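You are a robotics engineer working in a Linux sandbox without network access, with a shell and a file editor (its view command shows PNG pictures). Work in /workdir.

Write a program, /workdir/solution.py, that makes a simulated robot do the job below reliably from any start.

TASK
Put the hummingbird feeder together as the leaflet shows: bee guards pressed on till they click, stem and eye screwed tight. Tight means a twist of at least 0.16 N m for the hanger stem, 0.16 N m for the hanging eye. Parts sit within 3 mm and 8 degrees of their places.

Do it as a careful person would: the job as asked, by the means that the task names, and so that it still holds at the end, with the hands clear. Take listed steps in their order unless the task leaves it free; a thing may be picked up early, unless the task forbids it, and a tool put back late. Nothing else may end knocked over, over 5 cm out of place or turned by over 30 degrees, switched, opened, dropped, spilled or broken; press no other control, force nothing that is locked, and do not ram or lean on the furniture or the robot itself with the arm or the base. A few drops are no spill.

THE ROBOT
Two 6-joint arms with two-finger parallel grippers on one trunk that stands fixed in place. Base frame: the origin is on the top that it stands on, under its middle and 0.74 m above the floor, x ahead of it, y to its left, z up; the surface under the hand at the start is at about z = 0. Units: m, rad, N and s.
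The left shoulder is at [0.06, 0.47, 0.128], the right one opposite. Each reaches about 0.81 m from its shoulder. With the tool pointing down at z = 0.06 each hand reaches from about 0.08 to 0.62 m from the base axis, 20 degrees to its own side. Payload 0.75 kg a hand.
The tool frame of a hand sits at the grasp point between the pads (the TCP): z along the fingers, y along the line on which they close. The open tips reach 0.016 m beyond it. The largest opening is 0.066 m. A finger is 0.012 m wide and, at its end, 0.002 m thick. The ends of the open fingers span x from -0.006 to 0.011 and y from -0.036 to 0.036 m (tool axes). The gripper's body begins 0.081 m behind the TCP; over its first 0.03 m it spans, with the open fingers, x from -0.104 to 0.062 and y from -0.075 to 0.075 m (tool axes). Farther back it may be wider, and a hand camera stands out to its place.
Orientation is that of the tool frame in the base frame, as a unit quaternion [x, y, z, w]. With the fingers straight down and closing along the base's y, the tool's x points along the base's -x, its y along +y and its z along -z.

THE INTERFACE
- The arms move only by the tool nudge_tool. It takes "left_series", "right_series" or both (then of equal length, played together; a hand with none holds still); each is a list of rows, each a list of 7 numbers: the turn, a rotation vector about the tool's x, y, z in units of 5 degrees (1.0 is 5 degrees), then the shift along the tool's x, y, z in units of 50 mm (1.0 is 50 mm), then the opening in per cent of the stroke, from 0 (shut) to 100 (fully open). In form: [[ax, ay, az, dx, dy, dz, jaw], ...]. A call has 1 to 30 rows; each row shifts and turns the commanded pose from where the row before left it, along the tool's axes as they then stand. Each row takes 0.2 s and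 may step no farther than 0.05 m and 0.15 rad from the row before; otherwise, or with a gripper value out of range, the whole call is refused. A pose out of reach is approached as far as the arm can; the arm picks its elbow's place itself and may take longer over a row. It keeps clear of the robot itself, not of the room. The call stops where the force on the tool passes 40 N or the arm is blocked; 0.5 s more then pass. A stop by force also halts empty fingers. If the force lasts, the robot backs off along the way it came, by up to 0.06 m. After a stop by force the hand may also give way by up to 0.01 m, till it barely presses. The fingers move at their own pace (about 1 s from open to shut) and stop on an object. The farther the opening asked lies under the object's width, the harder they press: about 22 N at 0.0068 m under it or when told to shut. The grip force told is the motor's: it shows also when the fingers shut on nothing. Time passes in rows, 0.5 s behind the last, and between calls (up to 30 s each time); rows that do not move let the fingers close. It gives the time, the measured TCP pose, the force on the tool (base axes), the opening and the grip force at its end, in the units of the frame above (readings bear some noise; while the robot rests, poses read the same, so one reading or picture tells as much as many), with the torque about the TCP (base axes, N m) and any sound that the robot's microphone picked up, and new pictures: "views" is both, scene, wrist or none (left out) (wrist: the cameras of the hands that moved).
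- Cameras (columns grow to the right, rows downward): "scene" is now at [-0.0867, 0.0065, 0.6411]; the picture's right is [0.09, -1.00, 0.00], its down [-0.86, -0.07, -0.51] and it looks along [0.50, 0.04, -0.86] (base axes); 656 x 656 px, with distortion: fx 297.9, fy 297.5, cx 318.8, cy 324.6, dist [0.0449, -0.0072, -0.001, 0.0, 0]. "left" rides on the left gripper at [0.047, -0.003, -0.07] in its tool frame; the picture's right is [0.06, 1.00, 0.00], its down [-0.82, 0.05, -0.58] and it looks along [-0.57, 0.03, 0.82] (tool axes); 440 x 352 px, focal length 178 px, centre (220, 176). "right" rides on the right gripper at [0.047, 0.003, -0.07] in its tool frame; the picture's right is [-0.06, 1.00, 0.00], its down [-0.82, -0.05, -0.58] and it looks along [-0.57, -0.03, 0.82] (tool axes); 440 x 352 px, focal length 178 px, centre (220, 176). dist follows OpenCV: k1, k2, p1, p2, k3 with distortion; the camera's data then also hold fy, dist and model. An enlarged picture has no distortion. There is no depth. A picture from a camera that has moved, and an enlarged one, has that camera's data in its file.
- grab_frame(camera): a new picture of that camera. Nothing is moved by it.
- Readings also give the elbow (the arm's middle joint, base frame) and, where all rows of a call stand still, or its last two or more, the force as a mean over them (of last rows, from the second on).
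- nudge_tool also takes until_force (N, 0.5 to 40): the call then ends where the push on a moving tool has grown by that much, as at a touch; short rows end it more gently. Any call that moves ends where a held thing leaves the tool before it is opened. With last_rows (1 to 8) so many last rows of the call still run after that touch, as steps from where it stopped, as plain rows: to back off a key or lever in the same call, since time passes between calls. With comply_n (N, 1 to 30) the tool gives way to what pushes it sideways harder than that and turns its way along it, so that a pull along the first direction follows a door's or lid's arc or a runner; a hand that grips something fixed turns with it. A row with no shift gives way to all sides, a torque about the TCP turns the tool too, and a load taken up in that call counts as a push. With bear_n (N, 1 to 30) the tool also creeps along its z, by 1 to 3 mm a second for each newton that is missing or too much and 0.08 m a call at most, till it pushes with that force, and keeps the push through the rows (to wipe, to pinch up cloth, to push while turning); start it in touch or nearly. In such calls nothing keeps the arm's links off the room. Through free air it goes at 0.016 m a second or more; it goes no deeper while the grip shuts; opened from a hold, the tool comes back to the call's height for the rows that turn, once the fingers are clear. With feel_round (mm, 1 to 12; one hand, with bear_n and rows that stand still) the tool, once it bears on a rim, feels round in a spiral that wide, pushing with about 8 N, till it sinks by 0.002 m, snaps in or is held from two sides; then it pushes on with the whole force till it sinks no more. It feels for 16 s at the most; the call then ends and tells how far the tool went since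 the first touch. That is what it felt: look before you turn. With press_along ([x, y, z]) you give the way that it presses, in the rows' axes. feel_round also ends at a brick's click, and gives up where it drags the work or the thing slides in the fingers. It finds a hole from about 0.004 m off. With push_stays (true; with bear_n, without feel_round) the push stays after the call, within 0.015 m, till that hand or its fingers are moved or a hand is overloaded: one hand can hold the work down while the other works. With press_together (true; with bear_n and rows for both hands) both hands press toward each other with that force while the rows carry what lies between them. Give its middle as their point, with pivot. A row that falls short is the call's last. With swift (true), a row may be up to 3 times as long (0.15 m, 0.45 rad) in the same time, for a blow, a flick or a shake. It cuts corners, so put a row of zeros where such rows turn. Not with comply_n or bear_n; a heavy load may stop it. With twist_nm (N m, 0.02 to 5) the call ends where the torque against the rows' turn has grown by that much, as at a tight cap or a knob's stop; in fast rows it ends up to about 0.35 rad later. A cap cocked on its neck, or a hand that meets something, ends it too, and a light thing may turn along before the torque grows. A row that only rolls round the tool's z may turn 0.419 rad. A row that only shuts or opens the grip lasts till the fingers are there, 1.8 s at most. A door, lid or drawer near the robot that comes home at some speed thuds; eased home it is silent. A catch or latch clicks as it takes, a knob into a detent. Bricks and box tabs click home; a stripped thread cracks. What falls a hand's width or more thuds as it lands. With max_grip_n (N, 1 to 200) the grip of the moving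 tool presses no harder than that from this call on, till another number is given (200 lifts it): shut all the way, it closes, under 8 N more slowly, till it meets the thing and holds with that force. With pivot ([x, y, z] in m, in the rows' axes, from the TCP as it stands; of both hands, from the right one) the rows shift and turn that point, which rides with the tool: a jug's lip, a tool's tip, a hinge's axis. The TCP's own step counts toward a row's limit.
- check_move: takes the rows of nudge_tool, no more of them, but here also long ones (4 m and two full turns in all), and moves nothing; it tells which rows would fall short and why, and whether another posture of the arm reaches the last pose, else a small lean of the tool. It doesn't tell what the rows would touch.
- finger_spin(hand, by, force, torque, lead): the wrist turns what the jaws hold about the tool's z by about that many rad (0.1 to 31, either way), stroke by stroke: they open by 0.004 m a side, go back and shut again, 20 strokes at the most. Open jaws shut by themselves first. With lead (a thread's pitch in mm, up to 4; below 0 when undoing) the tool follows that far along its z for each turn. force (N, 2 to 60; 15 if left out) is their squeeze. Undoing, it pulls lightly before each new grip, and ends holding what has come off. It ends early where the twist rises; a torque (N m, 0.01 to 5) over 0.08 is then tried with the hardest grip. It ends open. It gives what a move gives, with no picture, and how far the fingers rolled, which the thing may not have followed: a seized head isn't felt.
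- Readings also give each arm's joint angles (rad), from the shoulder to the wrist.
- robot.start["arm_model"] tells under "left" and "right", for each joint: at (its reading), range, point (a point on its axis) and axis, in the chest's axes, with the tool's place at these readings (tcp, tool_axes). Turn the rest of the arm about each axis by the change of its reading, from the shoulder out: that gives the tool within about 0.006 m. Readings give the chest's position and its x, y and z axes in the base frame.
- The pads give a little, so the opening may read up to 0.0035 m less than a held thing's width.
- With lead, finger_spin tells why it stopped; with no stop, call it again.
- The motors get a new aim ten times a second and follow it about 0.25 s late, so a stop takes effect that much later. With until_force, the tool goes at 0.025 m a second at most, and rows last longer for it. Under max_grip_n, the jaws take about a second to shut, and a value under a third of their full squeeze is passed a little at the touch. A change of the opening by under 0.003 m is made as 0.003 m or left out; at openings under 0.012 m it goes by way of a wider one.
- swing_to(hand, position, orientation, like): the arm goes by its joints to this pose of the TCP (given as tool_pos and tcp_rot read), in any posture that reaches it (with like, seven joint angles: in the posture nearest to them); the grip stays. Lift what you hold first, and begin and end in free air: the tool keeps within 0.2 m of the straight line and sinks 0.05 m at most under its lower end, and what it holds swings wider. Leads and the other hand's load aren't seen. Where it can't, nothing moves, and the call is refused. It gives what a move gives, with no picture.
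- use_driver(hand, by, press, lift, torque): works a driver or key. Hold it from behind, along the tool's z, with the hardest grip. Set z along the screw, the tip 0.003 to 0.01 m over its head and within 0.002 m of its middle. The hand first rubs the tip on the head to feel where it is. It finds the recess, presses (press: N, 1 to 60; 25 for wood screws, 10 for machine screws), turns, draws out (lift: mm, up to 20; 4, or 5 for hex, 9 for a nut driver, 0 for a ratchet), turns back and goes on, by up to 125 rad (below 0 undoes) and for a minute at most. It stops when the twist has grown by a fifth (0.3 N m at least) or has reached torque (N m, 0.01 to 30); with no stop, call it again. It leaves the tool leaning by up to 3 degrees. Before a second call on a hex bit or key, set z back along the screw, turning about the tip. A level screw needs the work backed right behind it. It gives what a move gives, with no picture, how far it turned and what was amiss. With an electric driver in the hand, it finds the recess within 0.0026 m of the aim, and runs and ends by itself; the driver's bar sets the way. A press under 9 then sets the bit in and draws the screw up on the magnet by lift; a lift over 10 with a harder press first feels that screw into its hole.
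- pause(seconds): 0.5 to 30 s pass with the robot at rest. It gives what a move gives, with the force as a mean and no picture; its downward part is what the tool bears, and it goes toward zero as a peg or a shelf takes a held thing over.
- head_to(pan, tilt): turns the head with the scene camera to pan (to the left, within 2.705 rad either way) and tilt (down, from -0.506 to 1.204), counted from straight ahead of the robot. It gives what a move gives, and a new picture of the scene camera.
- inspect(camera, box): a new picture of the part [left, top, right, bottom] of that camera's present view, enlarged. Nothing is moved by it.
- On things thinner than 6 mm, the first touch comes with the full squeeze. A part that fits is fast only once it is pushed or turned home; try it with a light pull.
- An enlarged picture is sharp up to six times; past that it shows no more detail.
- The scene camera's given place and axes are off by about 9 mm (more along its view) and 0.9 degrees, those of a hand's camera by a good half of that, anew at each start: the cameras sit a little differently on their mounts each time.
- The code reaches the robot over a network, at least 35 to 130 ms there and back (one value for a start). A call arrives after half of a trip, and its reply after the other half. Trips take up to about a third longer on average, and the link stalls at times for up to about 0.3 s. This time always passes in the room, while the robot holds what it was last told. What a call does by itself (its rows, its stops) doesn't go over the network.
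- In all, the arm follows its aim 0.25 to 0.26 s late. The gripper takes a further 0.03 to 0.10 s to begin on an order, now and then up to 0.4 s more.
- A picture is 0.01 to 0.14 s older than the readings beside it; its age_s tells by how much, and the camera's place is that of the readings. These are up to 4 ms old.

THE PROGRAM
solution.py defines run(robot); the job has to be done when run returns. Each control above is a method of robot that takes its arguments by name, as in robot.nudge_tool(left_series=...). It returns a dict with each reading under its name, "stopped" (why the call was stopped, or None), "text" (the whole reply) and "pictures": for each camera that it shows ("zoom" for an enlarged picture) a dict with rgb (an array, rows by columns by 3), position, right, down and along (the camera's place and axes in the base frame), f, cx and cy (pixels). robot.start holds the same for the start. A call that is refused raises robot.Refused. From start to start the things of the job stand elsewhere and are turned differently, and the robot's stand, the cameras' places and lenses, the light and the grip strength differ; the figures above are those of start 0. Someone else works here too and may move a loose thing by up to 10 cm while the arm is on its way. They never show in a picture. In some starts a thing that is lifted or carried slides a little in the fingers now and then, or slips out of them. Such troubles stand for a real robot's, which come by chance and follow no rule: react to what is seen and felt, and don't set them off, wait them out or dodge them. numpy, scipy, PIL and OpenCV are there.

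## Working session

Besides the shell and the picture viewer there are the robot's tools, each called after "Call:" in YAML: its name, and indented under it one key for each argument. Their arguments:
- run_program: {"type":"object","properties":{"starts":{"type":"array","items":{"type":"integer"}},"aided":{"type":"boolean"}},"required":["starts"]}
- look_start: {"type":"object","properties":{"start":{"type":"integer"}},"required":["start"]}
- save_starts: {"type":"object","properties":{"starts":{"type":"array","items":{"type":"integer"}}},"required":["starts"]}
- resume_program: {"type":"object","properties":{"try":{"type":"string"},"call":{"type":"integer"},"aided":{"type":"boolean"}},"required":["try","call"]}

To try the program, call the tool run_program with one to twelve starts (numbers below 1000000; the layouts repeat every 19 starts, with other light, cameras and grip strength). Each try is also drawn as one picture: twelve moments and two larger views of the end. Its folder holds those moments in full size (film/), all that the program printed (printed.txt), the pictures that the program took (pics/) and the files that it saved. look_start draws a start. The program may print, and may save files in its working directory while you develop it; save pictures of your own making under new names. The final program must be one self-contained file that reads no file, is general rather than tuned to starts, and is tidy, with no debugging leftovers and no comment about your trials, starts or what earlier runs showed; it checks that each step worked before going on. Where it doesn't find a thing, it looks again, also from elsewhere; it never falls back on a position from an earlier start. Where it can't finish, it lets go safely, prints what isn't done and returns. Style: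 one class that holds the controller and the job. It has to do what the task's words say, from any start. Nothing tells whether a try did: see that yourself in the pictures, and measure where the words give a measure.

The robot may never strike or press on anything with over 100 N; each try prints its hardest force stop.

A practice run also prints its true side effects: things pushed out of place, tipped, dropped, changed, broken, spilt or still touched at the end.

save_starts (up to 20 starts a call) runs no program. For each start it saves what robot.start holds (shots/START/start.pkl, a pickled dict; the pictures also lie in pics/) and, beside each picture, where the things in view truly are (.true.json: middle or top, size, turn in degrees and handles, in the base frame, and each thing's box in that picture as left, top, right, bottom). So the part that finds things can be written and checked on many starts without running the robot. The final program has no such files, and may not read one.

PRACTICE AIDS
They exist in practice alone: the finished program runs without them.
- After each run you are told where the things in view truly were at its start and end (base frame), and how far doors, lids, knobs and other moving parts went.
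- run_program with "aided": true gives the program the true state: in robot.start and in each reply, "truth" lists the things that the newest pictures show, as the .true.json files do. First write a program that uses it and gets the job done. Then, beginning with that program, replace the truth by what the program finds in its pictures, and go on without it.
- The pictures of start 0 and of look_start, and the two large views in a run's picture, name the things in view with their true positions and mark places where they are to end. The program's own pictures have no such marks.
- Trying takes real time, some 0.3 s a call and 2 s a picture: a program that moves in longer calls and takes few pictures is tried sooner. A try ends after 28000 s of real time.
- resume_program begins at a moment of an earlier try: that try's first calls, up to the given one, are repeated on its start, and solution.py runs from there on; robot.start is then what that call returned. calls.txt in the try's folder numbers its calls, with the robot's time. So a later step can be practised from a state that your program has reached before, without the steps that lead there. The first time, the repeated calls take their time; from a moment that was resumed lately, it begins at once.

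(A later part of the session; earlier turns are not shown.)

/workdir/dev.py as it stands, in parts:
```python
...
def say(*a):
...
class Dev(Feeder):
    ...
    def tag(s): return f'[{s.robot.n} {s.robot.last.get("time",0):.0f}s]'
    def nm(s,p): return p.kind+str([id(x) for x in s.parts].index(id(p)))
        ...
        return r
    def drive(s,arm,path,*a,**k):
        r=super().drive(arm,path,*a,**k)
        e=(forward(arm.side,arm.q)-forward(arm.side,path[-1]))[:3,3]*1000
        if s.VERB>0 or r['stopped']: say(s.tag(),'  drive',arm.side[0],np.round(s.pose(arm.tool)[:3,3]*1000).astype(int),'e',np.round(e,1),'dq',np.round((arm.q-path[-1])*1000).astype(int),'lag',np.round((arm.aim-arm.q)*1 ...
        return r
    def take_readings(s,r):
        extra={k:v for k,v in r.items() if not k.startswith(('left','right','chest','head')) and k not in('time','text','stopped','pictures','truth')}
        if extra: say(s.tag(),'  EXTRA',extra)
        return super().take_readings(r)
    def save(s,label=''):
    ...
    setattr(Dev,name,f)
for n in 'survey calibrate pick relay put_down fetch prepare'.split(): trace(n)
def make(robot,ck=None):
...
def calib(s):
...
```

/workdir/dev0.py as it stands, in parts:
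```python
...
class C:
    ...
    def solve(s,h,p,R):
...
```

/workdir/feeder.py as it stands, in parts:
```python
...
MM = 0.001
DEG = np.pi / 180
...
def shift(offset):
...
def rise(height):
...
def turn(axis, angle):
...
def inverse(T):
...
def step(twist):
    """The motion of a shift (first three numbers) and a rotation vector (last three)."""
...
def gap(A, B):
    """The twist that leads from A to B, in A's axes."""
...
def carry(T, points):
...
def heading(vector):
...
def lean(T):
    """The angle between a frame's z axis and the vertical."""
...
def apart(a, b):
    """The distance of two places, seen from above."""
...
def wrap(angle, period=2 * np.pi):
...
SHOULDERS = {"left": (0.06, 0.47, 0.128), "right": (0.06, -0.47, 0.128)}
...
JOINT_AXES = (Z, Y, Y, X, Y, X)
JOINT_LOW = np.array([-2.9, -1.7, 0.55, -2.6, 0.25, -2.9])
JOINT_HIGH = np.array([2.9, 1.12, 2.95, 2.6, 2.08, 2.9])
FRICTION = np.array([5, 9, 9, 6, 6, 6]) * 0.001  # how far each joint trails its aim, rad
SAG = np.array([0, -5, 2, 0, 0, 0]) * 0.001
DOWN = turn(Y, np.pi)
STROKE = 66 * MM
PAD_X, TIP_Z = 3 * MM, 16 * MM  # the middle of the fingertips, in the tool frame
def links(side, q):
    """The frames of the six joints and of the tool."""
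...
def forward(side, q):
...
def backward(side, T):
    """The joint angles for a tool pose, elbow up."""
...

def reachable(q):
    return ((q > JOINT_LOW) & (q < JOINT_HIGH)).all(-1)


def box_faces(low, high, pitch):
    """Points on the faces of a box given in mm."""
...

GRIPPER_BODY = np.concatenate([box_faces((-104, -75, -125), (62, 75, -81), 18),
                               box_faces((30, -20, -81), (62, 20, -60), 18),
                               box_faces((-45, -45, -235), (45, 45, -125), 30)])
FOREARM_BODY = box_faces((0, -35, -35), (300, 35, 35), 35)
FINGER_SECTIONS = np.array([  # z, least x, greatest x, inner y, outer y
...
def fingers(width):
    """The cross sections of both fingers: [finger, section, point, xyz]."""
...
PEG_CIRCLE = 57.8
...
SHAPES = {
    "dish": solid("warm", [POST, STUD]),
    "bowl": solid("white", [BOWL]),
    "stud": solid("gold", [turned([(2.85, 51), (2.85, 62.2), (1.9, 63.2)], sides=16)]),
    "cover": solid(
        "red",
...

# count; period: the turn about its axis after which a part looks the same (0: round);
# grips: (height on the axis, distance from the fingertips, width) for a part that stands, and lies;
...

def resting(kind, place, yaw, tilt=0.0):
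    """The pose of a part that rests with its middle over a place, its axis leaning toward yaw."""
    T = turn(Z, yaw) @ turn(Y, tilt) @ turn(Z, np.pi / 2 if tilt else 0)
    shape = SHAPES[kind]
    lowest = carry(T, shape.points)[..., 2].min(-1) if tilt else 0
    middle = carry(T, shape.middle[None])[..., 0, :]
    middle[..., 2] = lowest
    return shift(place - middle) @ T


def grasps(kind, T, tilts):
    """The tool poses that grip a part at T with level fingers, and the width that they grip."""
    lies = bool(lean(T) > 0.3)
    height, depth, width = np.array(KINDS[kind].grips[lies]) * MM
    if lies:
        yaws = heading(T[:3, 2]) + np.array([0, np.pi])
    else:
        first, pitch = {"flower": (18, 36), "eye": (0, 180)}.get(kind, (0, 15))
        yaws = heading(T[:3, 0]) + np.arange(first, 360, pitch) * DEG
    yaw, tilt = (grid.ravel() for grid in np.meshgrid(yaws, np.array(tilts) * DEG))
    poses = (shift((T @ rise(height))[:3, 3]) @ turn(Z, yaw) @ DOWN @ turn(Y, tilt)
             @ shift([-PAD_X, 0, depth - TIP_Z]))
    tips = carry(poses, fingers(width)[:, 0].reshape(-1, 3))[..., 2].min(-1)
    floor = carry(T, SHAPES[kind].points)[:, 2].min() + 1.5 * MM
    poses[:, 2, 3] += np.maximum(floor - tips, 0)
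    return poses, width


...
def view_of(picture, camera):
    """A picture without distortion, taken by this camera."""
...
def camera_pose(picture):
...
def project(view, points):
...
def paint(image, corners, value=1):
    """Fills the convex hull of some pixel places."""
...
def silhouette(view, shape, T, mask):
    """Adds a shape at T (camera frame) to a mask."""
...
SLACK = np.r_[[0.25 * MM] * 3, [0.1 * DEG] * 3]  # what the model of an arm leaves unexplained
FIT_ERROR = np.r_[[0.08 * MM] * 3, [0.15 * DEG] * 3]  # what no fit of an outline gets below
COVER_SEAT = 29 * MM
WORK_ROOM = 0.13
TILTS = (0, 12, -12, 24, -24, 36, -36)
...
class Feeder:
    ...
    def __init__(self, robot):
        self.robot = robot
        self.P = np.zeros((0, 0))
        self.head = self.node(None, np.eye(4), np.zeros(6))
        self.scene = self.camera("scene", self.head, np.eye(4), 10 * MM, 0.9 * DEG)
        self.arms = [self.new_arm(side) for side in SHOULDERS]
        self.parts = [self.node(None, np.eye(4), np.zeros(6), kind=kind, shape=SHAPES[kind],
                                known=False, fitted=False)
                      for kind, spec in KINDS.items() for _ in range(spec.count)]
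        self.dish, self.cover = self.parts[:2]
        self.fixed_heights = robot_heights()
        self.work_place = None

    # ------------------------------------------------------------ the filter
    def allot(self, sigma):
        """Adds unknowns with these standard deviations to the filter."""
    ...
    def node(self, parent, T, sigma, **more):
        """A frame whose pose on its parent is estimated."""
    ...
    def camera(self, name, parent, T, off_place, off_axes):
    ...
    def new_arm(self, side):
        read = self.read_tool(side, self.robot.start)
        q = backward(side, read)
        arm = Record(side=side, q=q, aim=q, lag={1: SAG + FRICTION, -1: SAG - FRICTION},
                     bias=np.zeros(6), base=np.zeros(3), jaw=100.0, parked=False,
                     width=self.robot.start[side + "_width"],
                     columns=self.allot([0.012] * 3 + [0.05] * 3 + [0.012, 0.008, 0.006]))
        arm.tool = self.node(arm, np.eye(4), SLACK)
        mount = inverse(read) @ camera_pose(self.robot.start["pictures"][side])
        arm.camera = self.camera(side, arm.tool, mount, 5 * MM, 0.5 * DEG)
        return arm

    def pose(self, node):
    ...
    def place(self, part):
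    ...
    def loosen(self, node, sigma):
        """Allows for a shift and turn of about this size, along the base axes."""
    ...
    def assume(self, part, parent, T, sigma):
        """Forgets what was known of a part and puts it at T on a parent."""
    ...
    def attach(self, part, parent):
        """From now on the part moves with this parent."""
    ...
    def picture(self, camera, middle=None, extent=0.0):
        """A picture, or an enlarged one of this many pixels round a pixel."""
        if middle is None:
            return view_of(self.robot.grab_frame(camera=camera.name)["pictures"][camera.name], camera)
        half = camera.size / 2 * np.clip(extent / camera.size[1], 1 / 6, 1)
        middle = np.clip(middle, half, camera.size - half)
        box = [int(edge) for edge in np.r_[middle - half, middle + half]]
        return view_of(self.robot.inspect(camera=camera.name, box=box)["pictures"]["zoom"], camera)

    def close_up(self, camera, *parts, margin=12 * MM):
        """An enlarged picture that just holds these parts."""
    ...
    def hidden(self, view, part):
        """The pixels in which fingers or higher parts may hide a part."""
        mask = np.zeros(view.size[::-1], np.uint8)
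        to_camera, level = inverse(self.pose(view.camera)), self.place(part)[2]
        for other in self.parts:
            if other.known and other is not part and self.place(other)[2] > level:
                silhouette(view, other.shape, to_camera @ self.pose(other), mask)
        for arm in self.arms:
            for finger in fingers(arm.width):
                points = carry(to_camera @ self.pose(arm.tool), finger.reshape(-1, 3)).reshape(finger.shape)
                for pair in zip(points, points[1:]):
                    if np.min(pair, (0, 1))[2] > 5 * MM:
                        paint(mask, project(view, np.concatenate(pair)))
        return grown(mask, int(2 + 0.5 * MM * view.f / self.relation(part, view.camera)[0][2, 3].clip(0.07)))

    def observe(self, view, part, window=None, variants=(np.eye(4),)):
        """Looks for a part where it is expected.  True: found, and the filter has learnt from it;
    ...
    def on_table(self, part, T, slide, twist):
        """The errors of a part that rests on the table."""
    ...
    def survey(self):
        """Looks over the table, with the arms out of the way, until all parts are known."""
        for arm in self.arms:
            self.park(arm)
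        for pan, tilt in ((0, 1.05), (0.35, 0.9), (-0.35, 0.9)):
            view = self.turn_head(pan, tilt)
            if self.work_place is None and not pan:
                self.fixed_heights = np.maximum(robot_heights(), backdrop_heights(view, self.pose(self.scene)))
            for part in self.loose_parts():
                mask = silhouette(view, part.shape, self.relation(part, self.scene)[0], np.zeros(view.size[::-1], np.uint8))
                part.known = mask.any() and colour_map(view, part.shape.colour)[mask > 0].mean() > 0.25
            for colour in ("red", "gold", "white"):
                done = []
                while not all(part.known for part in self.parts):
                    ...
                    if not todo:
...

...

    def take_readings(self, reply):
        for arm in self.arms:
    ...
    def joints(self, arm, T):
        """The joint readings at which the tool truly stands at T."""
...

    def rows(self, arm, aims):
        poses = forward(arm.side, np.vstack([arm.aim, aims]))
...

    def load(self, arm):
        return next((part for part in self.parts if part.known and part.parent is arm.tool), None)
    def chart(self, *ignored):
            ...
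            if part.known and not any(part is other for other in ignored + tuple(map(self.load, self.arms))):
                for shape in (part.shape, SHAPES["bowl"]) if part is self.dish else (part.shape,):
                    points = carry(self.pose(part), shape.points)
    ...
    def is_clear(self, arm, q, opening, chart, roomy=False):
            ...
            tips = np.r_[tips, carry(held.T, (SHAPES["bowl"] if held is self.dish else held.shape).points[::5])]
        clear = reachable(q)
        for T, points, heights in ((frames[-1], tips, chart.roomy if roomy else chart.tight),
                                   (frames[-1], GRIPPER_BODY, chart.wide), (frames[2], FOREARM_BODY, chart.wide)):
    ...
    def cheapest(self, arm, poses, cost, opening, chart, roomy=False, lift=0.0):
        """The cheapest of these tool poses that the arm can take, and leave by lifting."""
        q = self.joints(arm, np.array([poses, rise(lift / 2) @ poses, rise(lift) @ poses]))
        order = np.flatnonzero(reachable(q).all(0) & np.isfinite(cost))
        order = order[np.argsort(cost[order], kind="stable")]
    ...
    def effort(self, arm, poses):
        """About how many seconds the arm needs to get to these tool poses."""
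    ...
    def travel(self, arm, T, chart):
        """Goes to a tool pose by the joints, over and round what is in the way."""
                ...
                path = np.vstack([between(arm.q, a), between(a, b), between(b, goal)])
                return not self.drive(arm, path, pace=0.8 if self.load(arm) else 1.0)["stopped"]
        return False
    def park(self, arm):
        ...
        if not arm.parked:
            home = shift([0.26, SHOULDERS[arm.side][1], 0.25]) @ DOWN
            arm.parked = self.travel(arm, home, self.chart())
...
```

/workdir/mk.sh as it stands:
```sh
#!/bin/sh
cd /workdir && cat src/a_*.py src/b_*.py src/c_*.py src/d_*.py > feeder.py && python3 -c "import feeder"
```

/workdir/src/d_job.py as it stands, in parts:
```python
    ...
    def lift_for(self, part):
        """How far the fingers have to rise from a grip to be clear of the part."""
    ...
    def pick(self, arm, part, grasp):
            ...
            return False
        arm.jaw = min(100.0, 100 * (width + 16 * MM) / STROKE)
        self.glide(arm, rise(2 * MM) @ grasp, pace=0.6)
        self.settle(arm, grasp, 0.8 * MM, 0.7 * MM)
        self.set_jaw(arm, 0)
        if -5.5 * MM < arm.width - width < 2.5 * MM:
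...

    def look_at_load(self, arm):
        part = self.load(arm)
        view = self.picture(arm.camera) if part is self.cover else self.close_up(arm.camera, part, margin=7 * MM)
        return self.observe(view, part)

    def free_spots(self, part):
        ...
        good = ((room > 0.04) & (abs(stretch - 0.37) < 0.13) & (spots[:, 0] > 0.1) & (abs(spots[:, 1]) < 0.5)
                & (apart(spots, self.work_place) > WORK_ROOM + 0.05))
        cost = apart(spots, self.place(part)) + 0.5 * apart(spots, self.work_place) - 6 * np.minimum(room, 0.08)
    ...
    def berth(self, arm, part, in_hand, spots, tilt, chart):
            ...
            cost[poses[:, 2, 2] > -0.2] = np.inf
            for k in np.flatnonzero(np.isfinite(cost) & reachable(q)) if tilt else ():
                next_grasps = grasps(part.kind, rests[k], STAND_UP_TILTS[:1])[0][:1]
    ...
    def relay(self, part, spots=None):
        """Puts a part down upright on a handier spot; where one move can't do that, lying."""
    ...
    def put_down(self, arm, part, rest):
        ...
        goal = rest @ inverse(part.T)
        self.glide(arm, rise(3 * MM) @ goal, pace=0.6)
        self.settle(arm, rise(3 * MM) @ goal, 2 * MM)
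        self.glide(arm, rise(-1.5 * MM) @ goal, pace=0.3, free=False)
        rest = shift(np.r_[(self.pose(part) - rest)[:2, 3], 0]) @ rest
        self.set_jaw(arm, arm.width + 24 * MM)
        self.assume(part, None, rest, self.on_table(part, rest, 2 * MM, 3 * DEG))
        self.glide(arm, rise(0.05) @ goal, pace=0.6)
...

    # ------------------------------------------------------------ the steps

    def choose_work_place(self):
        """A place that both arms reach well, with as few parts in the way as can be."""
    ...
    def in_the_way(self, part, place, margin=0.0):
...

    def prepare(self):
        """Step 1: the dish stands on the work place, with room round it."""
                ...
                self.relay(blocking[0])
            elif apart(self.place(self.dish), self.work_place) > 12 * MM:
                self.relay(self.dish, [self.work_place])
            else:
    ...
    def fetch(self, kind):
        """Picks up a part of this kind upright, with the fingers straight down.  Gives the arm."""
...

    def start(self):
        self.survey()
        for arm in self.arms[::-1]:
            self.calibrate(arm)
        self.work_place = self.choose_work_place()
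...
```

```bash
cd /workdir; python3 - <<'E'
import re
def sub(path,old,new,count=1):
    s=open(path).read()
    assert s.count(old)>=1,(path,old)
    open(path,'w').write(s.replace(old,new) if count==0 else s.replace(old,new,count))
A,B,C,D=['src/'+x for x in ('a_geometry.py','b_vision.py','c_class.py','d_job.py')]
sub(A,'''JOINT_LOW = np.array([-2.9, -1.7, 0.55, -2.6, 0.25, -2.9])
JOINT_HIGH = np.array([2.9, 1.12, 2.95, 2.6, 2.08, 2.9])
FRICTION = np.array([5, 9, 9, 6, 6, 6]) * 0.001  # how far each joint trails its aim, rad
SAG = np.array([0, -5, 2, 0, 0, 0]) * 0.001
''','''JOINT_LOW = np.array([-1.1, -1.7, 0.55, -2.6, 0.25, -2.9])  # of the right arm; the left one mirrors it
JOINT_HIGH = np.array([1.315, 1.12, 2.95, 2.6, 2.08, 2.9])
# How far each joint stays behind its aim, in rad: a fixed part, and one for each metre of stretch.
SAG = np.array([[0, 9, -9, 0, 0, 0], [0, -64, 0, 0, 0, 0]]) * 0.001
FRICTION = np.array([[5.5, 0, 6, 2.3, 2.5, 4.5], [0, 24, 0, 0, 0, 0]]) * 0.001
STIFFNESS = 200.0  # of shoulder and elbow, N m per rad
''')
sub(A,'''def reachable(q):
    return ((q > JOINT_LOW) & (q < JOINT_HIGH)).all(-1)
''','''def reachable(side, q):
    q = q * [-1 if side == "left" else 1, 1, 1, 1, 1, 1]
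    return ((q > JOINT_LOW) & (q < JOINT_HIGH)).all(-1)


def levers(side, q):
    """How a turn of each joint moves the TCP, one joint a row."""
    *frames, tool = links(side, q)
    return np.array([np.cross(T[:3, axis], (tool - T)[:3, 3]) for T, axis in zip(frames, JOINT_AXES)])


def trail(side, q, sense):
    """How far past q the joints have to be aimed when they come there in this sense."""
    return np.array([1, np.linalg.norm(levers(side, q)[0])]) @ (SAG + sense * FRICTION)
''')
sub(A,'''GRIPPER_BODY = np.concatenate([box_faces((-104, -75, -125), (62, 75, -81), 18),
                               box_faces((30, -20, -81), (62, 20, -60), 18),
                               box_faces((-45, -45, -235), (45, 45, -125), 30)])
''','''GRIPPER_PIECES = [box_faces((-104, -75, -125), (62, 75, -81), 18),
                  box_faces((30, -20, -81), (62, 20, -60), 18),
                  box_faces((-45, -45, -235), (45, 45, -125), 30)]
GRIPPER_BODY = np.concatenate(GRIPPER_PIECES)
''')
sub(A,'''    poses = (shift((T @ rise(height))[:3, 3]) @ turn(Z, yaw) @ DOWN @ turn(Y, tilt)
             @ shift([-PAD_X, 0, depth - TIP_Z]))''','''    across = 0 if kind in ("stem", "eye") and not lies else -PAD_X  # a screw goes on the wrist's axis
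    poses = (shift((T @ rise(height))[:3, 3]) @ turn(Z, yaw) @ DOWN @ turn(Y, tilt)
             @ shift([across, 0, depth - TIP_Z]))''')
sub(C,'''        arm = Record(side=side, q=q, aim=q, lag={1: SAG + FRICTION, -1: SAG - FRICTION},
                     bias=np.zeros(6), base=np.zeros(3), jaw=100.0, parked=False,
                     width=self.robot.start[side + "_width"],
                     columns=self.allot([0.012] * 3 + [0.05] * 3 + [0.012, 0.008, 0.006]))
        arm.tool = self.node(arm, np.eye(4), SLACK)
        mount = inverse(read) @ camera_pose(self.robot.start["pictures"][side])
        arm.camera = self.camera(side, arm.tool, mount, 5 * MM, 0.5 * DEG)
''','''        arm = Record(side=side, q=q, aim=q, burden=np.zeros(6), bias=np.zeros(6), base=np.zeros(3),
                     jaw=100.0, width=self.robot.start[side + "_width"], parked=False,
                     mount=inverse(read) @ camera_pose(self.robot.start["pictures"][side]),
                     columns=self.allot([0.012] * 3 + [0.05] * 3 + [0.012, 0.008, 0.006]))
        arm.tool = self.node(arm, np.eye(4), SLACK)
        arm.camera = self.camera(side, arm.tool, arm.mount, 5 * MM, 0.5 * DEG)
''')
sub(C,'''        if middle is None:
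            return view_of(self.robot.grab_frame(camera=camera.name)["pictures"][camera.name], camera)
        half = camera.size / 2 * np.clip(extent / camera.size[1], 1 / 6, 1)
        middle = np.clip(middle, half, camera.size - half)
        box = [int(edge) for edge in np.r_[middle - half, middle + half]]
        return view_of(self.robot.inspect(camera=camera.name, box=box)["pictures"]["zoom"], camera)
''','''        if middle is None or extent > 0.9 * camera.size[1]:
            picture = self.robot.grab_frame(camera=camera.name)["pictures"][camera.name]
        else:
            half = camera.size / 2 * max(extent / camera.size[1], 1 / 6)
            middle = np.clip(middle, half, camera.size - half)
            box = [int(edge) for edge in np.r_[middle - half, middle + half]]
            picture = self.robot.inspect(camera=camera.name, box=box)["pictures"]["zoom"]
        for arm in self.arms:
            if camera is arm.camera:
                arm.q = backward(arm.side, camera_pose(picture) @ inverse(arm.mount))
        return view_of(picture, camera)
''')
sub(C,'''        """The pixels in which fingers or higher parts may hide a part."""''','''        """The pixels in which the arms or higher parts may hide a part."""''')
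sub(C,'''            if other.known and other is not part and self.place(other)[2] > level:
                silhouette(view, other.shape, to_camera @ self.pose(other), mask)
        for arm in self.arms:
            for finger in fingers(arm.width):
                points = carry(to_camera @ self.pose(arm.tool), finger.reshape(-1, 3)).reshape(finger.shape)
                for pair in zip(points, points[1:]):
                    if np.min(pair, (0, 1))[2] > 5 * MM:
                        paint(mask, project(view, np.concatenate(pair)))
''','''            if other.known and other is not part and other is not part.parent and self.place(other)[2] > level:
                silhouette(view, other.shape, to_camera @ self.pose(other), mask)
        for arm in self.arms:
            pieces = [np.concatenate(pair) for finger in fingers(arm.width) for pair in zip(finger, finger[1:])]
            if view.camera is self.scene:
                forearm = inverse(self.pose(arm.tool)) @ links(arm.side, arm.q)[2]
                pieces += GRIPPER_PIECES + [carry(forearm, FOREARM_BODY)]
            for piece in pieces:
                points = carry(to_camera @ self.pose(arm.tool), piece)
                if points[:, 2].min() > 5 * MM:
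                    paint(mask, project(view, points))
''')
s=open(C).read()
i=s.index('    def rows(self, arm, aims):'); j=s.index('    def load(self, arm):')
s=s[:i]+'''    def take_command(self, arm):
        """Makes the arm's command known, by giving it one that keeps the arm where it is."""
        arm.aim = arm.q + trail(arm.side, arm.q, 0) + arm.burden
        T = forward(arm.side, arm.aim)
        self.take_readings(self.robot.swing_to(hand=arm.side, position=T[:3, 3].tolist(),
                                               orientation=Rotation.from_matrix(T[:3, :3]).as_quat().tolist()))

    def send(self, arm, aims, **options):
        """Commands these joint angles, one row each unless the step is too long.  True if all ran."""
        path = [arm.aim]
        for aim in aims:
            twist = gap(*forward(arm.side, np.array([path[-1], aim])))
            most = 0.41 if abs(twist[:5]).max() < 1e-9 else 0.14
            count = int(max(np.linalg.norm(twist[:3]) / 0.047, np.linalg.norm(twist[3:]) / most)) + 1
            path += list(np.linspace(path[-1], aim, count + 1)[1:])
        for first in range(0, len(path) - 1, 30):
            poses = forward(arm.side, np.array(path[first:first + 31]))
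            steps = gap(poses[:-1], poses[1:]).round(9)
            rows = np.c_[steps[:, 3:] / (5 * DEG), steps[:, :3] / 0.05, np.full(len(steps), arm.jaw)]
            self.reply = self.take_readings(self.robot.nudge_tool(**{arm.side + "_series": rows.tolist()}, **options))
            arm.aim = path[first + len(rows)]
            if self.reply["stopped"]:
                arm.aim = arm.q
                return False
            if "out of reach" in self.reply["text"]:
                self.take_command(arm)
                return False
        return True

    def follow(self, arm, goals, free=True, **options):
        """Goes through these joint readings, one row each, aiming past them by what sag and friction
        take.  In free air, what is left over tells how much a load adds to that."""
        aims, reached, sense = [], arm.q, np.zeros(6)
        for goal in goals:
            moves = abs(goal - reached) > 0.0012
            sense, reached = np.where(moves, np.sign(goal - reached), sense), np.where(moves, goal, reached)
            aims.append(goal + trail(arm.side, goal, sense) + arm.burden)
        done = self.send(arm, aims + aims[-1:], **options)
        if done and free:
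            short = np.clip(goal - arm.q, -0.02, 0.02) * abs(sense) * [0, 1, 1, 0, 0, 0]
            arm.burden = np.clip(arm.burden + 0.7 * (short - np.clip(short, -0.003, 0.003)), -0.04, 0.01)
        return done

    def drive(self, arm, path, pace=1.0, **options):
        """Follows a path of joint readings, starting and ending gently."""
        path = np.vstack([arm.q, path])
        poses = forward(arm.side, path)
        steps = gap(poses[:-1], poses[1:])
        length = np.maximum(np.linalg.norm(steps[:, :3], axis=1) / 0.04, np.linalg.norm(steps[:, 3:], axis=1) / 0.125)
        length = np.r_[0, np.cumsum(length + 1e-9)] / pace
        speeds = [0.3]
        while sum(speeds) < length[-1]:
            ramp = 0.3 + 0.35 * np.arange(len(speeds) + 1)
            speeds = np.minimum(np.minimum(ramp, ramp[::-1]), 1)
        times = np.cumsum(speeds) / sum(speeds) * length[-1]
        return self.follow(arm, np.transpose([np.interp(times, length, column) for column in path.T]), **options)

    def glide(self, arm, T, **options):
        """Moves the tool to T in a straight line."""
        here = self.pose(arm.tool)
        twist = gap(here, T)
        return self.drive(arm, self.joints(arm, np.array([here @ step(twist * k / 6) for k in range(1, 7)])), **options)

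    def settle(self, arm, T, sideways, upward):
        """Moves the tool to T and corrects until it reads within these distances of it.  The last
        millimetres are left to shoulder and wrist, and the wrist takes a run at them, since it sticks."""
        for _ in range(6):
            off = (T - self.pose(arm.tool))[:3, 3]
            if np.hypot(*off[:2]) < sideways and abs(off[2]) < upward:
                return True
            if np.hypot(*off[:2]) > 3.5 * MM or abs(off[2]) > 5 * MM:
                done = self.glide(arm, T, pace=0.5)
            else:
                lever = levers(arm.side, arm.q)[[1, 3, 4]]
                change = np.linalg.solve(lever.T, off)
                change *= abs(change) * np.linalg.norm(lever, axis=1) > 0.6 * np.array([upward, sideways, sideways])
                change = np.r_[0, change[0], 0, change[1:], 0]
                run_up = change - 0.012 * np.sign(change)
                done = self.follow(arm, arm.q + np.array([np.where(abs(change) < 0.012, run_up, 0), change]))
            if not done:
                break
        return False

    def push(self, arm, force, roll=(0.0,), **options):
        """Presses straight down with about this force, and rolls the wrist by these angles meanwhile."""
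        torque = -force * levers(arm.side, arm.q)[:, 2] * [0, 1, 1, 0, 0, 0]
        aim = arm.q + trail(arm.side, arm.q, np.sign(torque)) + arm.burden + torque / STIFFNESS
        ramp = np.linspace(arm.aim, aim, int(abs(aim - arm.aim).max() / 0.02) + 2)[1:]
        return self.send(arm, [*ramp, *(aim + [0, 0, 0, 0, 0, angle] for angle in roll)], **options)

    def set_jaw(self, arm, opening, **options):
        arm.jaw = float(np.clip(100 * opening / STROKE, 0, 100))
        return self.send(arm, [arm.aim], **options)

'''+s[j:]
s=s.replace('''        clear = reachable(q)
''','''        body = (frames[-1] @ rise(-0.1))[..., :3, 3]
        clear = reachable(arm.side, q) & (apart(body, SHOULDERS[arm.side]) > 0.185)
''').replace('reachable(q).all(0)','reachable(arm.side, q).all(0)')
s=s.replace('''return not self.drive(arm, path, pace=0.8 if self.load(arm) else 1.0)["stopped"]''','''return self.drive(arm, path, pace=0.8 if self.load(arm) else 1.0)''')
s=s.replace('''        self.work_place = None
''','''        self.reply = robot.start
''').replace('''            if self.work_place is None and not pan:
''','''            if not pan and not self.dish.known:
''').replace('WORK_ROOM = 0.13','WORK_PLACE = np.array([0.26, 0, 0])  # from here both arms reach all round the feeder\nWORK_ROOM = 0.13')
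s=s.replace("home = shift([0.26,","home = shift([0.28,")
open(C,'w').write(s)
s=open(D).read()
s=s.replace('reachable(q)','reachable(arm.side, q)').replace('self.work_place','WORK_PLACE')
i=s.index('    def choose_work_place'); j=s.index('    def prepare')
s=s[:i]+'''    def in_the_way(self, part):
        need = 0.19 if part is self.cover else WORK_ROOM + max(part.shape.radius - 0.018, 0)
        return apart(WORK_PLACE, self.place(part)) < need

'''+s[j:]
s=s.replace('self.in_the_way(part, WORK_PLACE)','self.in_the_way(part)').replace('''        WORK_PLACE = self.choose_work_place()
''','').replace('''    def start(self):
''','''    def start(self):
        for arm in self.arms:
            self.take_command(arm)
''').replace("> 12 * MM:\n                self.relay(self.dish","> 8 * MM:\n                self.relay(self.dish")
s=s.replace('''        self.glide(arm, rise(2 * MM) @ grasp, pace=0.6)
        self.settle(arm, grasp, 0.8 * MM, 0.7 * MM)
''','''        self.settle(arm, grasp, 1.5 * MM, 1.5 * MM)
''').replace('''        self.glide(arm, rise(3 * MM) @ goal, pace=0.6)
        self.settle(arm, rise(3 * MM) @ goal, 2 * MM)
        self.glide(arm, rise(-1.5 * MM) @ goal, pace=0.3, free=False)
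''','''        self.glide(arm, rise(6 * MM) @ goal, pace=0.6)
        self.glide(arm, rise(-2.5 * MM) @ goal, pace=0.3, free=False)
''').replace('''        self.set_jaw(arm, arm.width + 24 * MM)
        self.assume''','''        self.let_go(arm, 24 * MM)
        self.assume''').replace('''    def look_at_load(self, arm):''','''    def let_go(self, arm, margin):
        """Takes the push off and opens the fingers by a margin."""
        arm.burden = np.zeros(6)
        arm.aim, arm.jaw = arm.aim, min(100.0, 100 * (arm.width + margin) / STROKE)
        self.send(arm, [arm.q + trail(arm.side, arm.q, 0)] * 3)

    def look_at_load(self, arm):''')
s=s.replace("arm.aim, arm.jaw = arm.aim, min","arm.jaw = min")
s=s.replace('''        view = self.picture(arm.camera) if part is self.cover else self.close_up(arm.camera, part, margin=7 * MM)
        return self.observe(view, part)''','''        return self.observe(self.close_up(arm.camera, part, margin=7 * MM), part)''')
open(D,'w').write(s)
E
./mk.sh; grep -n "reachable(\|\[\"stopped\"\]" feeder.py
```

```text
136:def reachable(side, q):
864:            if self.reply["stopped"]:
962:        clear = reachable(arm.side, q) & (apart(body, SHOULDERS[arm.side]) > 0.185)
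972:        order = np.flatnonzero(reachable(arm.side, q).all(0) & np.isfinite(cost))
1113:            for k in np.flatnonzero(np.isfinite(cost) & reachable(arm.side, q)) if tilt else ():
```

```bash
cd /workdir; python3 - <<'E'
s=open('src/d_job.py').read()
i=s.index('    # ------------------------------------------------------------ the steps')
open('src/d_job.py','w').write(s[:i].rstrip('\n')+'\n')
steps=s[i:]
open('src/f_steps.py','w').write('\n'+steps)
open('src/e_fit.py','w').write('''
    # ------------------------------------------------------------ fitting

    def free_seats(self, kind):
        """The part that bears this kind of part, and the poses on it that are still free."""
        spec = KINDS[kind]
        base = next(part for part in self.parts if part.kind == spec.base)
        seats = turn(Z, np.arange(spec.count) * 72 * DEG) @ shift(np.array(spec.seat) * MM)
        for part in self.parts:
            if part.kind == kind and part.fitted:
                seats = seats[apart(seats[:, :3, 3], part.T[:3, 3]) > 0.02]
        yaws = np.arange(0, 360, 72 if kind == "flower" else 15) * DEG
        return base, (seats[:, None] @ turn(Z, yaws)).reshape(-1, 4, 4)

    def choose_seat(self, arm, part, chart):
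        """The handiest seat for the held part: near the arm, with the cover in the hand camera's view."""
        base, seats = self.free_seats(part.kind)
        spec, poses = KINDS[part.kind], self.pose(base) @ seats @ inverse(part.T)
        cost = self.effort(arm, poses) + 30 * apart(poses[:, :3, 3], SHOULDERS[arm.side])
        if spec.count > 1:
            cost += 2.5 * abs(wrap(heading(poses[:, :3, 0]) - heading(poses[:, :3, 3] - self.place(base))))
        if spec.threaded:
            cost += 3 * abs(self.joints(arm, poses)[:, 5] + 2.5)
        best = self.cheapest(arm, poses, cost, min(arm.width + 16 * MM, STROKE), chart, lift=(spec.entry + spec.hover) * MM)
        return base, None if best is None else seats[best]

    def take_aim(self, arm, part):
        """Looks at the held part and at the feeder below it."""
        if part is self.cover:
            view = self.close_up(self.scene, self.cover, self.dish)
            return self.observe(view, self.cover) and self.observe(view, self.dish) is not False
        view = self.close_up(arm.camera, self.cover)
        found = self.observe(view, self.cover)
        below = [other for other in self.parts if other.fitted and other is not self.cover
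                 and apart(self.pose(other)[:3, 3], self.pose(part)[:3, 3]) < 0.02]
        view = self.close_up(arm.camera, part, *below[-1:], margin=6 * MM)
        for other in below:
            self.observe(view, other)
        return found and self.observe(view, part) is not False

    def height_over(self, part, base, seat):
        return (inverse(self.pose(base) @ seat) @ self.pose(part))[2, 3]

    def enter(self, arm, part, base, seat, entry):
        """Lowers the held part on to its peg or rod by the shoulder alone, which keeps it in line."""
        at_entry = self.joints(arm, self.pose(base) @ seat @ rise(entry) @ inverse(part.T))
        up = np.eye(6)[1] / levers(arm.side, at_entry)[1, 2]
        over = shift(arm.base) @ forward(arm.side, at_entry + 4 * MM * up + arm.bias) @ arm.tool.T
        self.settle(arm, over, 0.7 * MM, 2.2 * MM)
        way = entry - 6 * MM - self.height_over(part, base, seat)
        self.follow(arm, arm.q + np.linspace(0, way, 4)[1:, None] * up, free=False)
        return self.height_over(part, base, seat) < entry - 2.5 * MM

    def fit(self, arm, part):
        """Brings the held part to its place on the feeder."""
        spec, chart = KINDS[part.kind], self.chart()
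        base, seat = self.choose_seat(arm, part, chart)
        if seat is None:
            return False

        def tool_at(height):
            return self.pose(base) @ seat @ rise(height) @ inverse(part.T)

        entry, hover = spec.entry * MM, (spec.entry + spec.hover) * MM
        if part is self.cover:
            aside = np.array(SHOULDERS[arm.side]) - self.place(base)
            self.travel(arm, shift(0.15 * aside / np.linalg.norm(aside) * [1, 1, 0]) @ tool_at(hover), chart)
            self.look_at_load(arm)
            self.loosen(base, self.on_table(base, self.pose(base), 1.5 * MM, 0))
            self.take_aim(arm, part)
        if not self.travel(arm, tool_at(hover), chart):
            return False
        for _ in range(5):
            self.loosen(part, [0.3 * MM] * 3 + [0.5 * DEG] * 3)
            self.take_aim(arm, part)
            if self.enter(arm, part, base, seat, entry):
                break
            self.glide(arm, tool_at(hover), pace=0.5)
        else:
            return False
        self.glide(arm, tool_at(-2.5 * MM), pace=0.35, free=False)
        if part.kind == "guard":
            self.push(arm, 15)
        self.release(arm, part, base, seat)
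        return True

    def release(self, arm, part, base, seat):
        spin = heading((inverse(self.pose(base) @ seat) @ self.pose(part))[:3, 0])
        self.let_go(arm, 16 * MM)
        self.assume(part, base, seat @ turn(Z, spin), [0.5 * MM, 0.5 * MM, 0.3 * MM, 0, 0, 2 * DEG])
        part.fitted = True
        if part is self.cover:
            self.attach(part, None)
            self.attach(base, part)
            base.shape, base.fitted = SHAPES["stud"], True
        self.glide(arm, rise(self.lift_for(part)) @ self.pose(arm.tool), pace=0.6)
''')
def sub(path,old,new):
    s=open(path).read(); assert old in s,old; open(path,'w').write(s.replace(old,new,1))
s=open('src/a_geometry.py').read()
i=s.index('# count; period'); j=s.index('def resting')
s=s[:i]+'''
def kind_of_part(count, period, grips, leans, base=None, seat=None, entry=0, hover=0, threaded=False):
    """period: the turn about its axis after which a part looks the same (0: round).
    grips: (height on the axis, distance from the fingertips, width) when it stands, and when it lies.
    leans: the angles from upright at which it can rest.  base, seat: where it belongs.
    entry: how far above the seat it meets its peg or rod.  hover: how far above that it is aimed."""
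    return Record(**locals())


KINDS = {
    "dish": kind_of_part(1, 0, [(19, 11, 19.7)], [0]),
    "cover": kind_of_part(1, 72, [(14, 7, 38)], [0], "dish", (0, 0, 29), 34.2, 16),
    "flower": kind_of_part(5, 72, [(11.5, 9, 35.5)] * 2, [0], "cover", (PEG_CIRCLE, 0, 3.4), 24.6, 17),
    "guard": kind_of_part(5, 0, [(7, 3.5, 16), (6, 6, 16)], [0, 90], "cover", (PEG_CIRCLE, 0, 17.9), 10.1, 17),
    "stem": kind_of_part(1, 0, [(9, 5.5, 24.8), (33, 7, 12.1)], [0, 96], "dish", (0, 0, 50), 13.2, 35, True),
    "moat": kind_of_part(1, 0, [(13, 8, 51.8), (11, 8, 51.8)], [0], "stem", (0, 0, 54), 33.9, 17),
    "eye": kind_of_part(1, 180, [(8, 4.5, 21.3), (32.7, 4, 34.5)], [0, 104], "stem", (0, 0, 78), 9.9, 35, True),
}


'''+s[j:]
open('src/a_geometry.py','w').write(s)
sub('src/c_class.py','COVER_SEAT = 29 * MM\n','')
sub('src/c_class.py','''                for shape in (part.shape, SHAPES["bowl"]) if part is self.dish else (part.shape,):''','''                for shape in (SHAPES["dish"], SHAPES["bowl"]) if part is self.dish else (part.shape,):''')
open('mk.sh','w').write('#!/bin/sh\ncd /workdir && cat src/[a-f]_*.py > feeder.py && python3 -c "import feeder"\n')
s=open('dev.py').read()
i=s.index('    def drive(s,arm'); j=s.index('    def take_readings')
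s=s[:i]+'''    def follow(s,arm,goals,*a,**k):
        r=super().follow(arm,goals,*a,**k)
        e=(forward(arm.side,arm.q)-forward(arm.side,goals[-1]))[:3,3]*1000
        if s.VERB>0 or not r: say(s.tag(),'  go',arm.side[0],len(goals),np.round(s.pose(arm.tool)[:3,3]*1000).astype(int),'e',np.round(e,1),'dq',np.round((arm.q-goals[-1])*1000).astype(int),'b',np.round(arm.burden[1:3]*1000).astype(int),'F',s.reply.get(arm.side+'_contact_force'),'' if r else 'STOP')
        return r
    def enter(s,arm,part,base,seat,entry,*a,**k):
        r=super().enter(arm,part,base,seat,entry,*a,**k)
        d=(inverse(s.pose(base)@seat)@s.pose(part))[:3,3]*1000
        say(s.tag(),'enter',s.nm(part),r,'off',d,'entry',entry*1000); return r
    def let_go(s,arm,*a):
        p=s.load(arm)
        if p: say(s.tag(),'let_go',s.nm(p),'at',s.pose(p)[:3,3]*1000,'lean %.1f'%(lean(s.pose(p))/DEG),'w',arm.width,'F',s.reply.get(arm.side+'_contact_force'))
        return super().let_go(arm,*a)
'''+s[j:]
s=s.replace("if extra: say(s.tag(),'  EXTRA',extra)","extra.pop('stops so far',0)\n        if extra: say(s.tag(),'  EXTRA',extra)\n        if 'out of reach' in r['text']: say(s.tag(),'  REACH',r['text'][-250:])")
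s=s.replace("put_down fetch prepare'","put_down fetch prepare fit'")
open('dev.py','w').write(s)
E
./mk.sh; cat > solution.py <<'E'
import sys; sys.path.insert(0,'/workdir')
from dev import *
def run(robot):
    s=make(robot); s.start(); calib(s); s.save('started')
    s.prepare(); s.save('prepared')
    for kind in ['cover','flower','flower','guard']:
        a=s.fetch(kind); s.save('holding '+kind)
        if kind=='guard': break
        if not a or not s.fit(a,s.load(a)): return
        s.save('fitted '+kind)
E
cat src/f_steps.py
```

```text
    # ------------------------------------------------------------ the steps

    def in_the_way(self, part):
        need = 0.19 if part is self.cover else WORK_ROOM + max(part.shape.radius - 0.018, 0)
        return apart(WORK_PLACE, self.place(part)) < need

    def prepare(self):
        """Step 1: the dish stands on the work place, with room round it."""
        for _ in range(12):
            if not all(part.known for part in self.parts):
                self.survey()
            blocking = [part for part in self.parts[1:] if self.in_the_way(part)]
            if blocking:
                self.relay(blocking[0])
            elif apart(self.place(self.dish), WORK_PLACE) > 8 * MM:
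                self.relay(self.dish, [WORK_PLACE])
            else:
                return True
        return False

    def fetch(self, kind):
        """Picks up a part of this kind upright, with the fingers straight down.  Gives the arm."""
        for _ in range(8):
            if not all(part.known for part in self.parts):
                self.survey()
            parts = [part for part in self.loose_parts() if part.kind == kind and not part.fitted]
            direct = [choice + (part,) for part in parts if lean(self.pose(part)) < 0.3
                      for choice in self.choices(part, [0], self.chart(part))]
            if direct:
                _, arm, grasp, part = min(direct, key=lambda choice: choice[0])
                if self.pick(arm, part, grasp):
                    return arm
            elif parts:
                self.relay(parts[0])
        return None

    def start(self):
        for arm in self.arms:
            self.take_command(arm)
        self.survey()
        for arm in self.arms[::-1]:
            self.calibrate(arm)


def run(robot):
    Feeder(robot).build()
```

Call:
run_program:
  starts: [12,8]
  aided: true

```text
start 12: the program ran to its end; ended at 201 s after 133 calls; force stops 0; side effects: feeder guard1 is still touched; picture: runs/013_start12/film.png
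truly, at the start (base frame, m): feeder dish middle [0.372, 0.002, 0.032], turned -87.0 degrees; feeder cover middle [0.392, 0.373, 0.014], turned 134.0 degrees; feeder flower middle [0.186, -0.172, 0.008], turned 58.0 degrees; feeder flower middle [0.343, -0.305, 0.008], turned -41.0 degrees; feeder flower middle [0.167, -0.347, 0.008], turned 135.0 degrees; feeder flower middle [0.554, 0.107, 0.008], turned 37.0 degrees; feeder flower middle [0.416, -0.405, 0.008], turned 171.0 degrees; ant moat middle [0.362, 0.176, 0.012], turned 17.0 degrees; bee guard middle [0.342, -0.484, 0.008], turned 166.0 degrees; bee guard middle [0.262, -0.12, 0.008], turned 22.0 degrees; bee guard middle [0.295, 0.126, 0.008], turned -169.0 degrees; bee guard middle [0.363, -0.216, 0.008], turned -50.0 degrees; bee guard middle [0.418, -0.33, 0.008], turned 18.0 degrees; hanger stem middle [0.406, -0.135, 0.01], turned 35.0 degrees; hanging eye middle [0.449, -0.248, 0.008], turned -120.0 degrees; hummingbird feeder leaflet middle [0.651, -0.261, 0.133], turned -96.0 degrees
truly, at the end (base frame, m): feeder dish middle [0.253, -0.011, 0.032], turned -28.0 degrees; feeder cover middle [0.253, -0.012, 0.044], turned 152.0 degrees; feeder flower middle [0.201, -0.036, 0.042], turned 6.0 degrees; feeder flower middle [0.262, -0.069, 0.042], turned 8.0 degrees; feeder flower middle [0.167, -0.347, 0.008], turned 135.0 degrees; feeder flower middle [0.554, 0.107, 0.008], turned 37.0 degrees; feeder flower middle [0.416, -0.405, 0.008], turned 171.0 degrees; ant moat middle [0.362, 0.176, 0.012], turned 17.0 degrees; bee guard middle [0.342, -0.484, 0.008], turned 166.0 degrees; bee guard middle [0.269, -0.236, 0.047], turned 21.0 degrees; bee guard middle [0.295, 0.126, 0.008], turned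 -169.0 degrees; bee guard middle [0.363, -0.216, 0.008], turned -50.0 degrees; bee guard middle [0.418, -0.33, 0.008], turned 18.0 degrees; hanger stem middle [0.406, -0.135, 0.01], turned 35.0 degrees; hanging eye middle [0.449, -0.248, 0.008], turned -120.0 degrees; hummingbird feeder leaflet middle [0.651, -0.261, 0.133], turned -96.0 degrees

start 8: the program ran to its end; ended at 188 s after 127 calls; force stops 0; side effects: feeder guard4 is still touched; picture: runs/013_start8/film.png
truly, at the start (base frame, m): feeder dish middle [0.532, 0.357, 0.032], turned -104.0 degrees; feeder cover middle [0.268, 0.331, 0.014], turned -168.0 degrees; feeder flower middle [0.342, -0.107, 0.008], turned 161.0 degrees; feeder flower middle [0.413, -0.009, 0.008], turned 3.0 degrees; feeder flower middle [0.259, -0.154, 0.008], turned -176.0 degrees; feeder flower middle [0.126, -0.249, 0.008], turned -124.0 degrees; feeder flower middle [0.45, -0.175, 0.008], turned 111.0 degrees; ant moat middle [0.255, -0.007, 0.012], turned 41.0 degrees; bee guard middle [0.316, -0.293, 0.008], turned 41.0 degrees; bee guard middle [0.243, -0.364, 0.008], turned -23.0 degrees; bee guard middle [0.467, -0.349, 0.008], turned 149.0 degrees; bee guard middle [0.43, -0.077, 0.008], turned 144.0 degrees; bee guard middle [0.317, -0.207, 0.008], turned 157.0 degrees; hanger stem middle [0.487, 0.013, 0.01], turned -80.0 degrees; hanging eye middle [0.537, 0.225, 0.008], turned 87.0 degrees; hummingbird feeder leaflet middle [0.66, -0.283, 0.133], turned -97.0 degrees
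truly, at the end (base frame, m): feeder dish middle [0.262, 0.003, 0.032], turned 177.0 degrees; feeder cover middle [0.263, 0.002, 0.044], turned 96.0 degrees; feeder flower middle [0.342, -0.107, 0.008], turned 161.0 degrees; feeder flower middle [0.413, -0.009, 0.008], turned 3.0 degrees; feeder flower middle [0.22, -0.037, 0.042], turned -120.0 degrees; feeder flower middle [0.126, -0.249, 0.008], turned -124.0 degrees; feeder flower middle [0.287, -0.05, 0.042], turned 167.0 degrees; ant moat middle [0.152, 0.152, 0.012], turned 123.0 degrees; bee guard middle [0.316, -0.293, 0.008], turned 41.0 degrees; bee guard middle [0.243, -0.364, 0.008], turned -23.0 degrees; bee guard middle [0.467, -0.349, 0.008], turned 149.0 degrees; bee guard middle [0.43, -0.077, 0.008], turned 144.0 degrees; bee guard middle [0.317, -0.207, 0.048], turned 157.0 degrees; hanger stem middle [0.487, 0.013, 0.01], turned -80.0 degrees; hanging eye middle [0.537, 0.225, 0.008], turned 87.0 degrees; hummingbird feeder leaflet middle [0.66, -0.283, 0.133], turned -97.0 degrees
```

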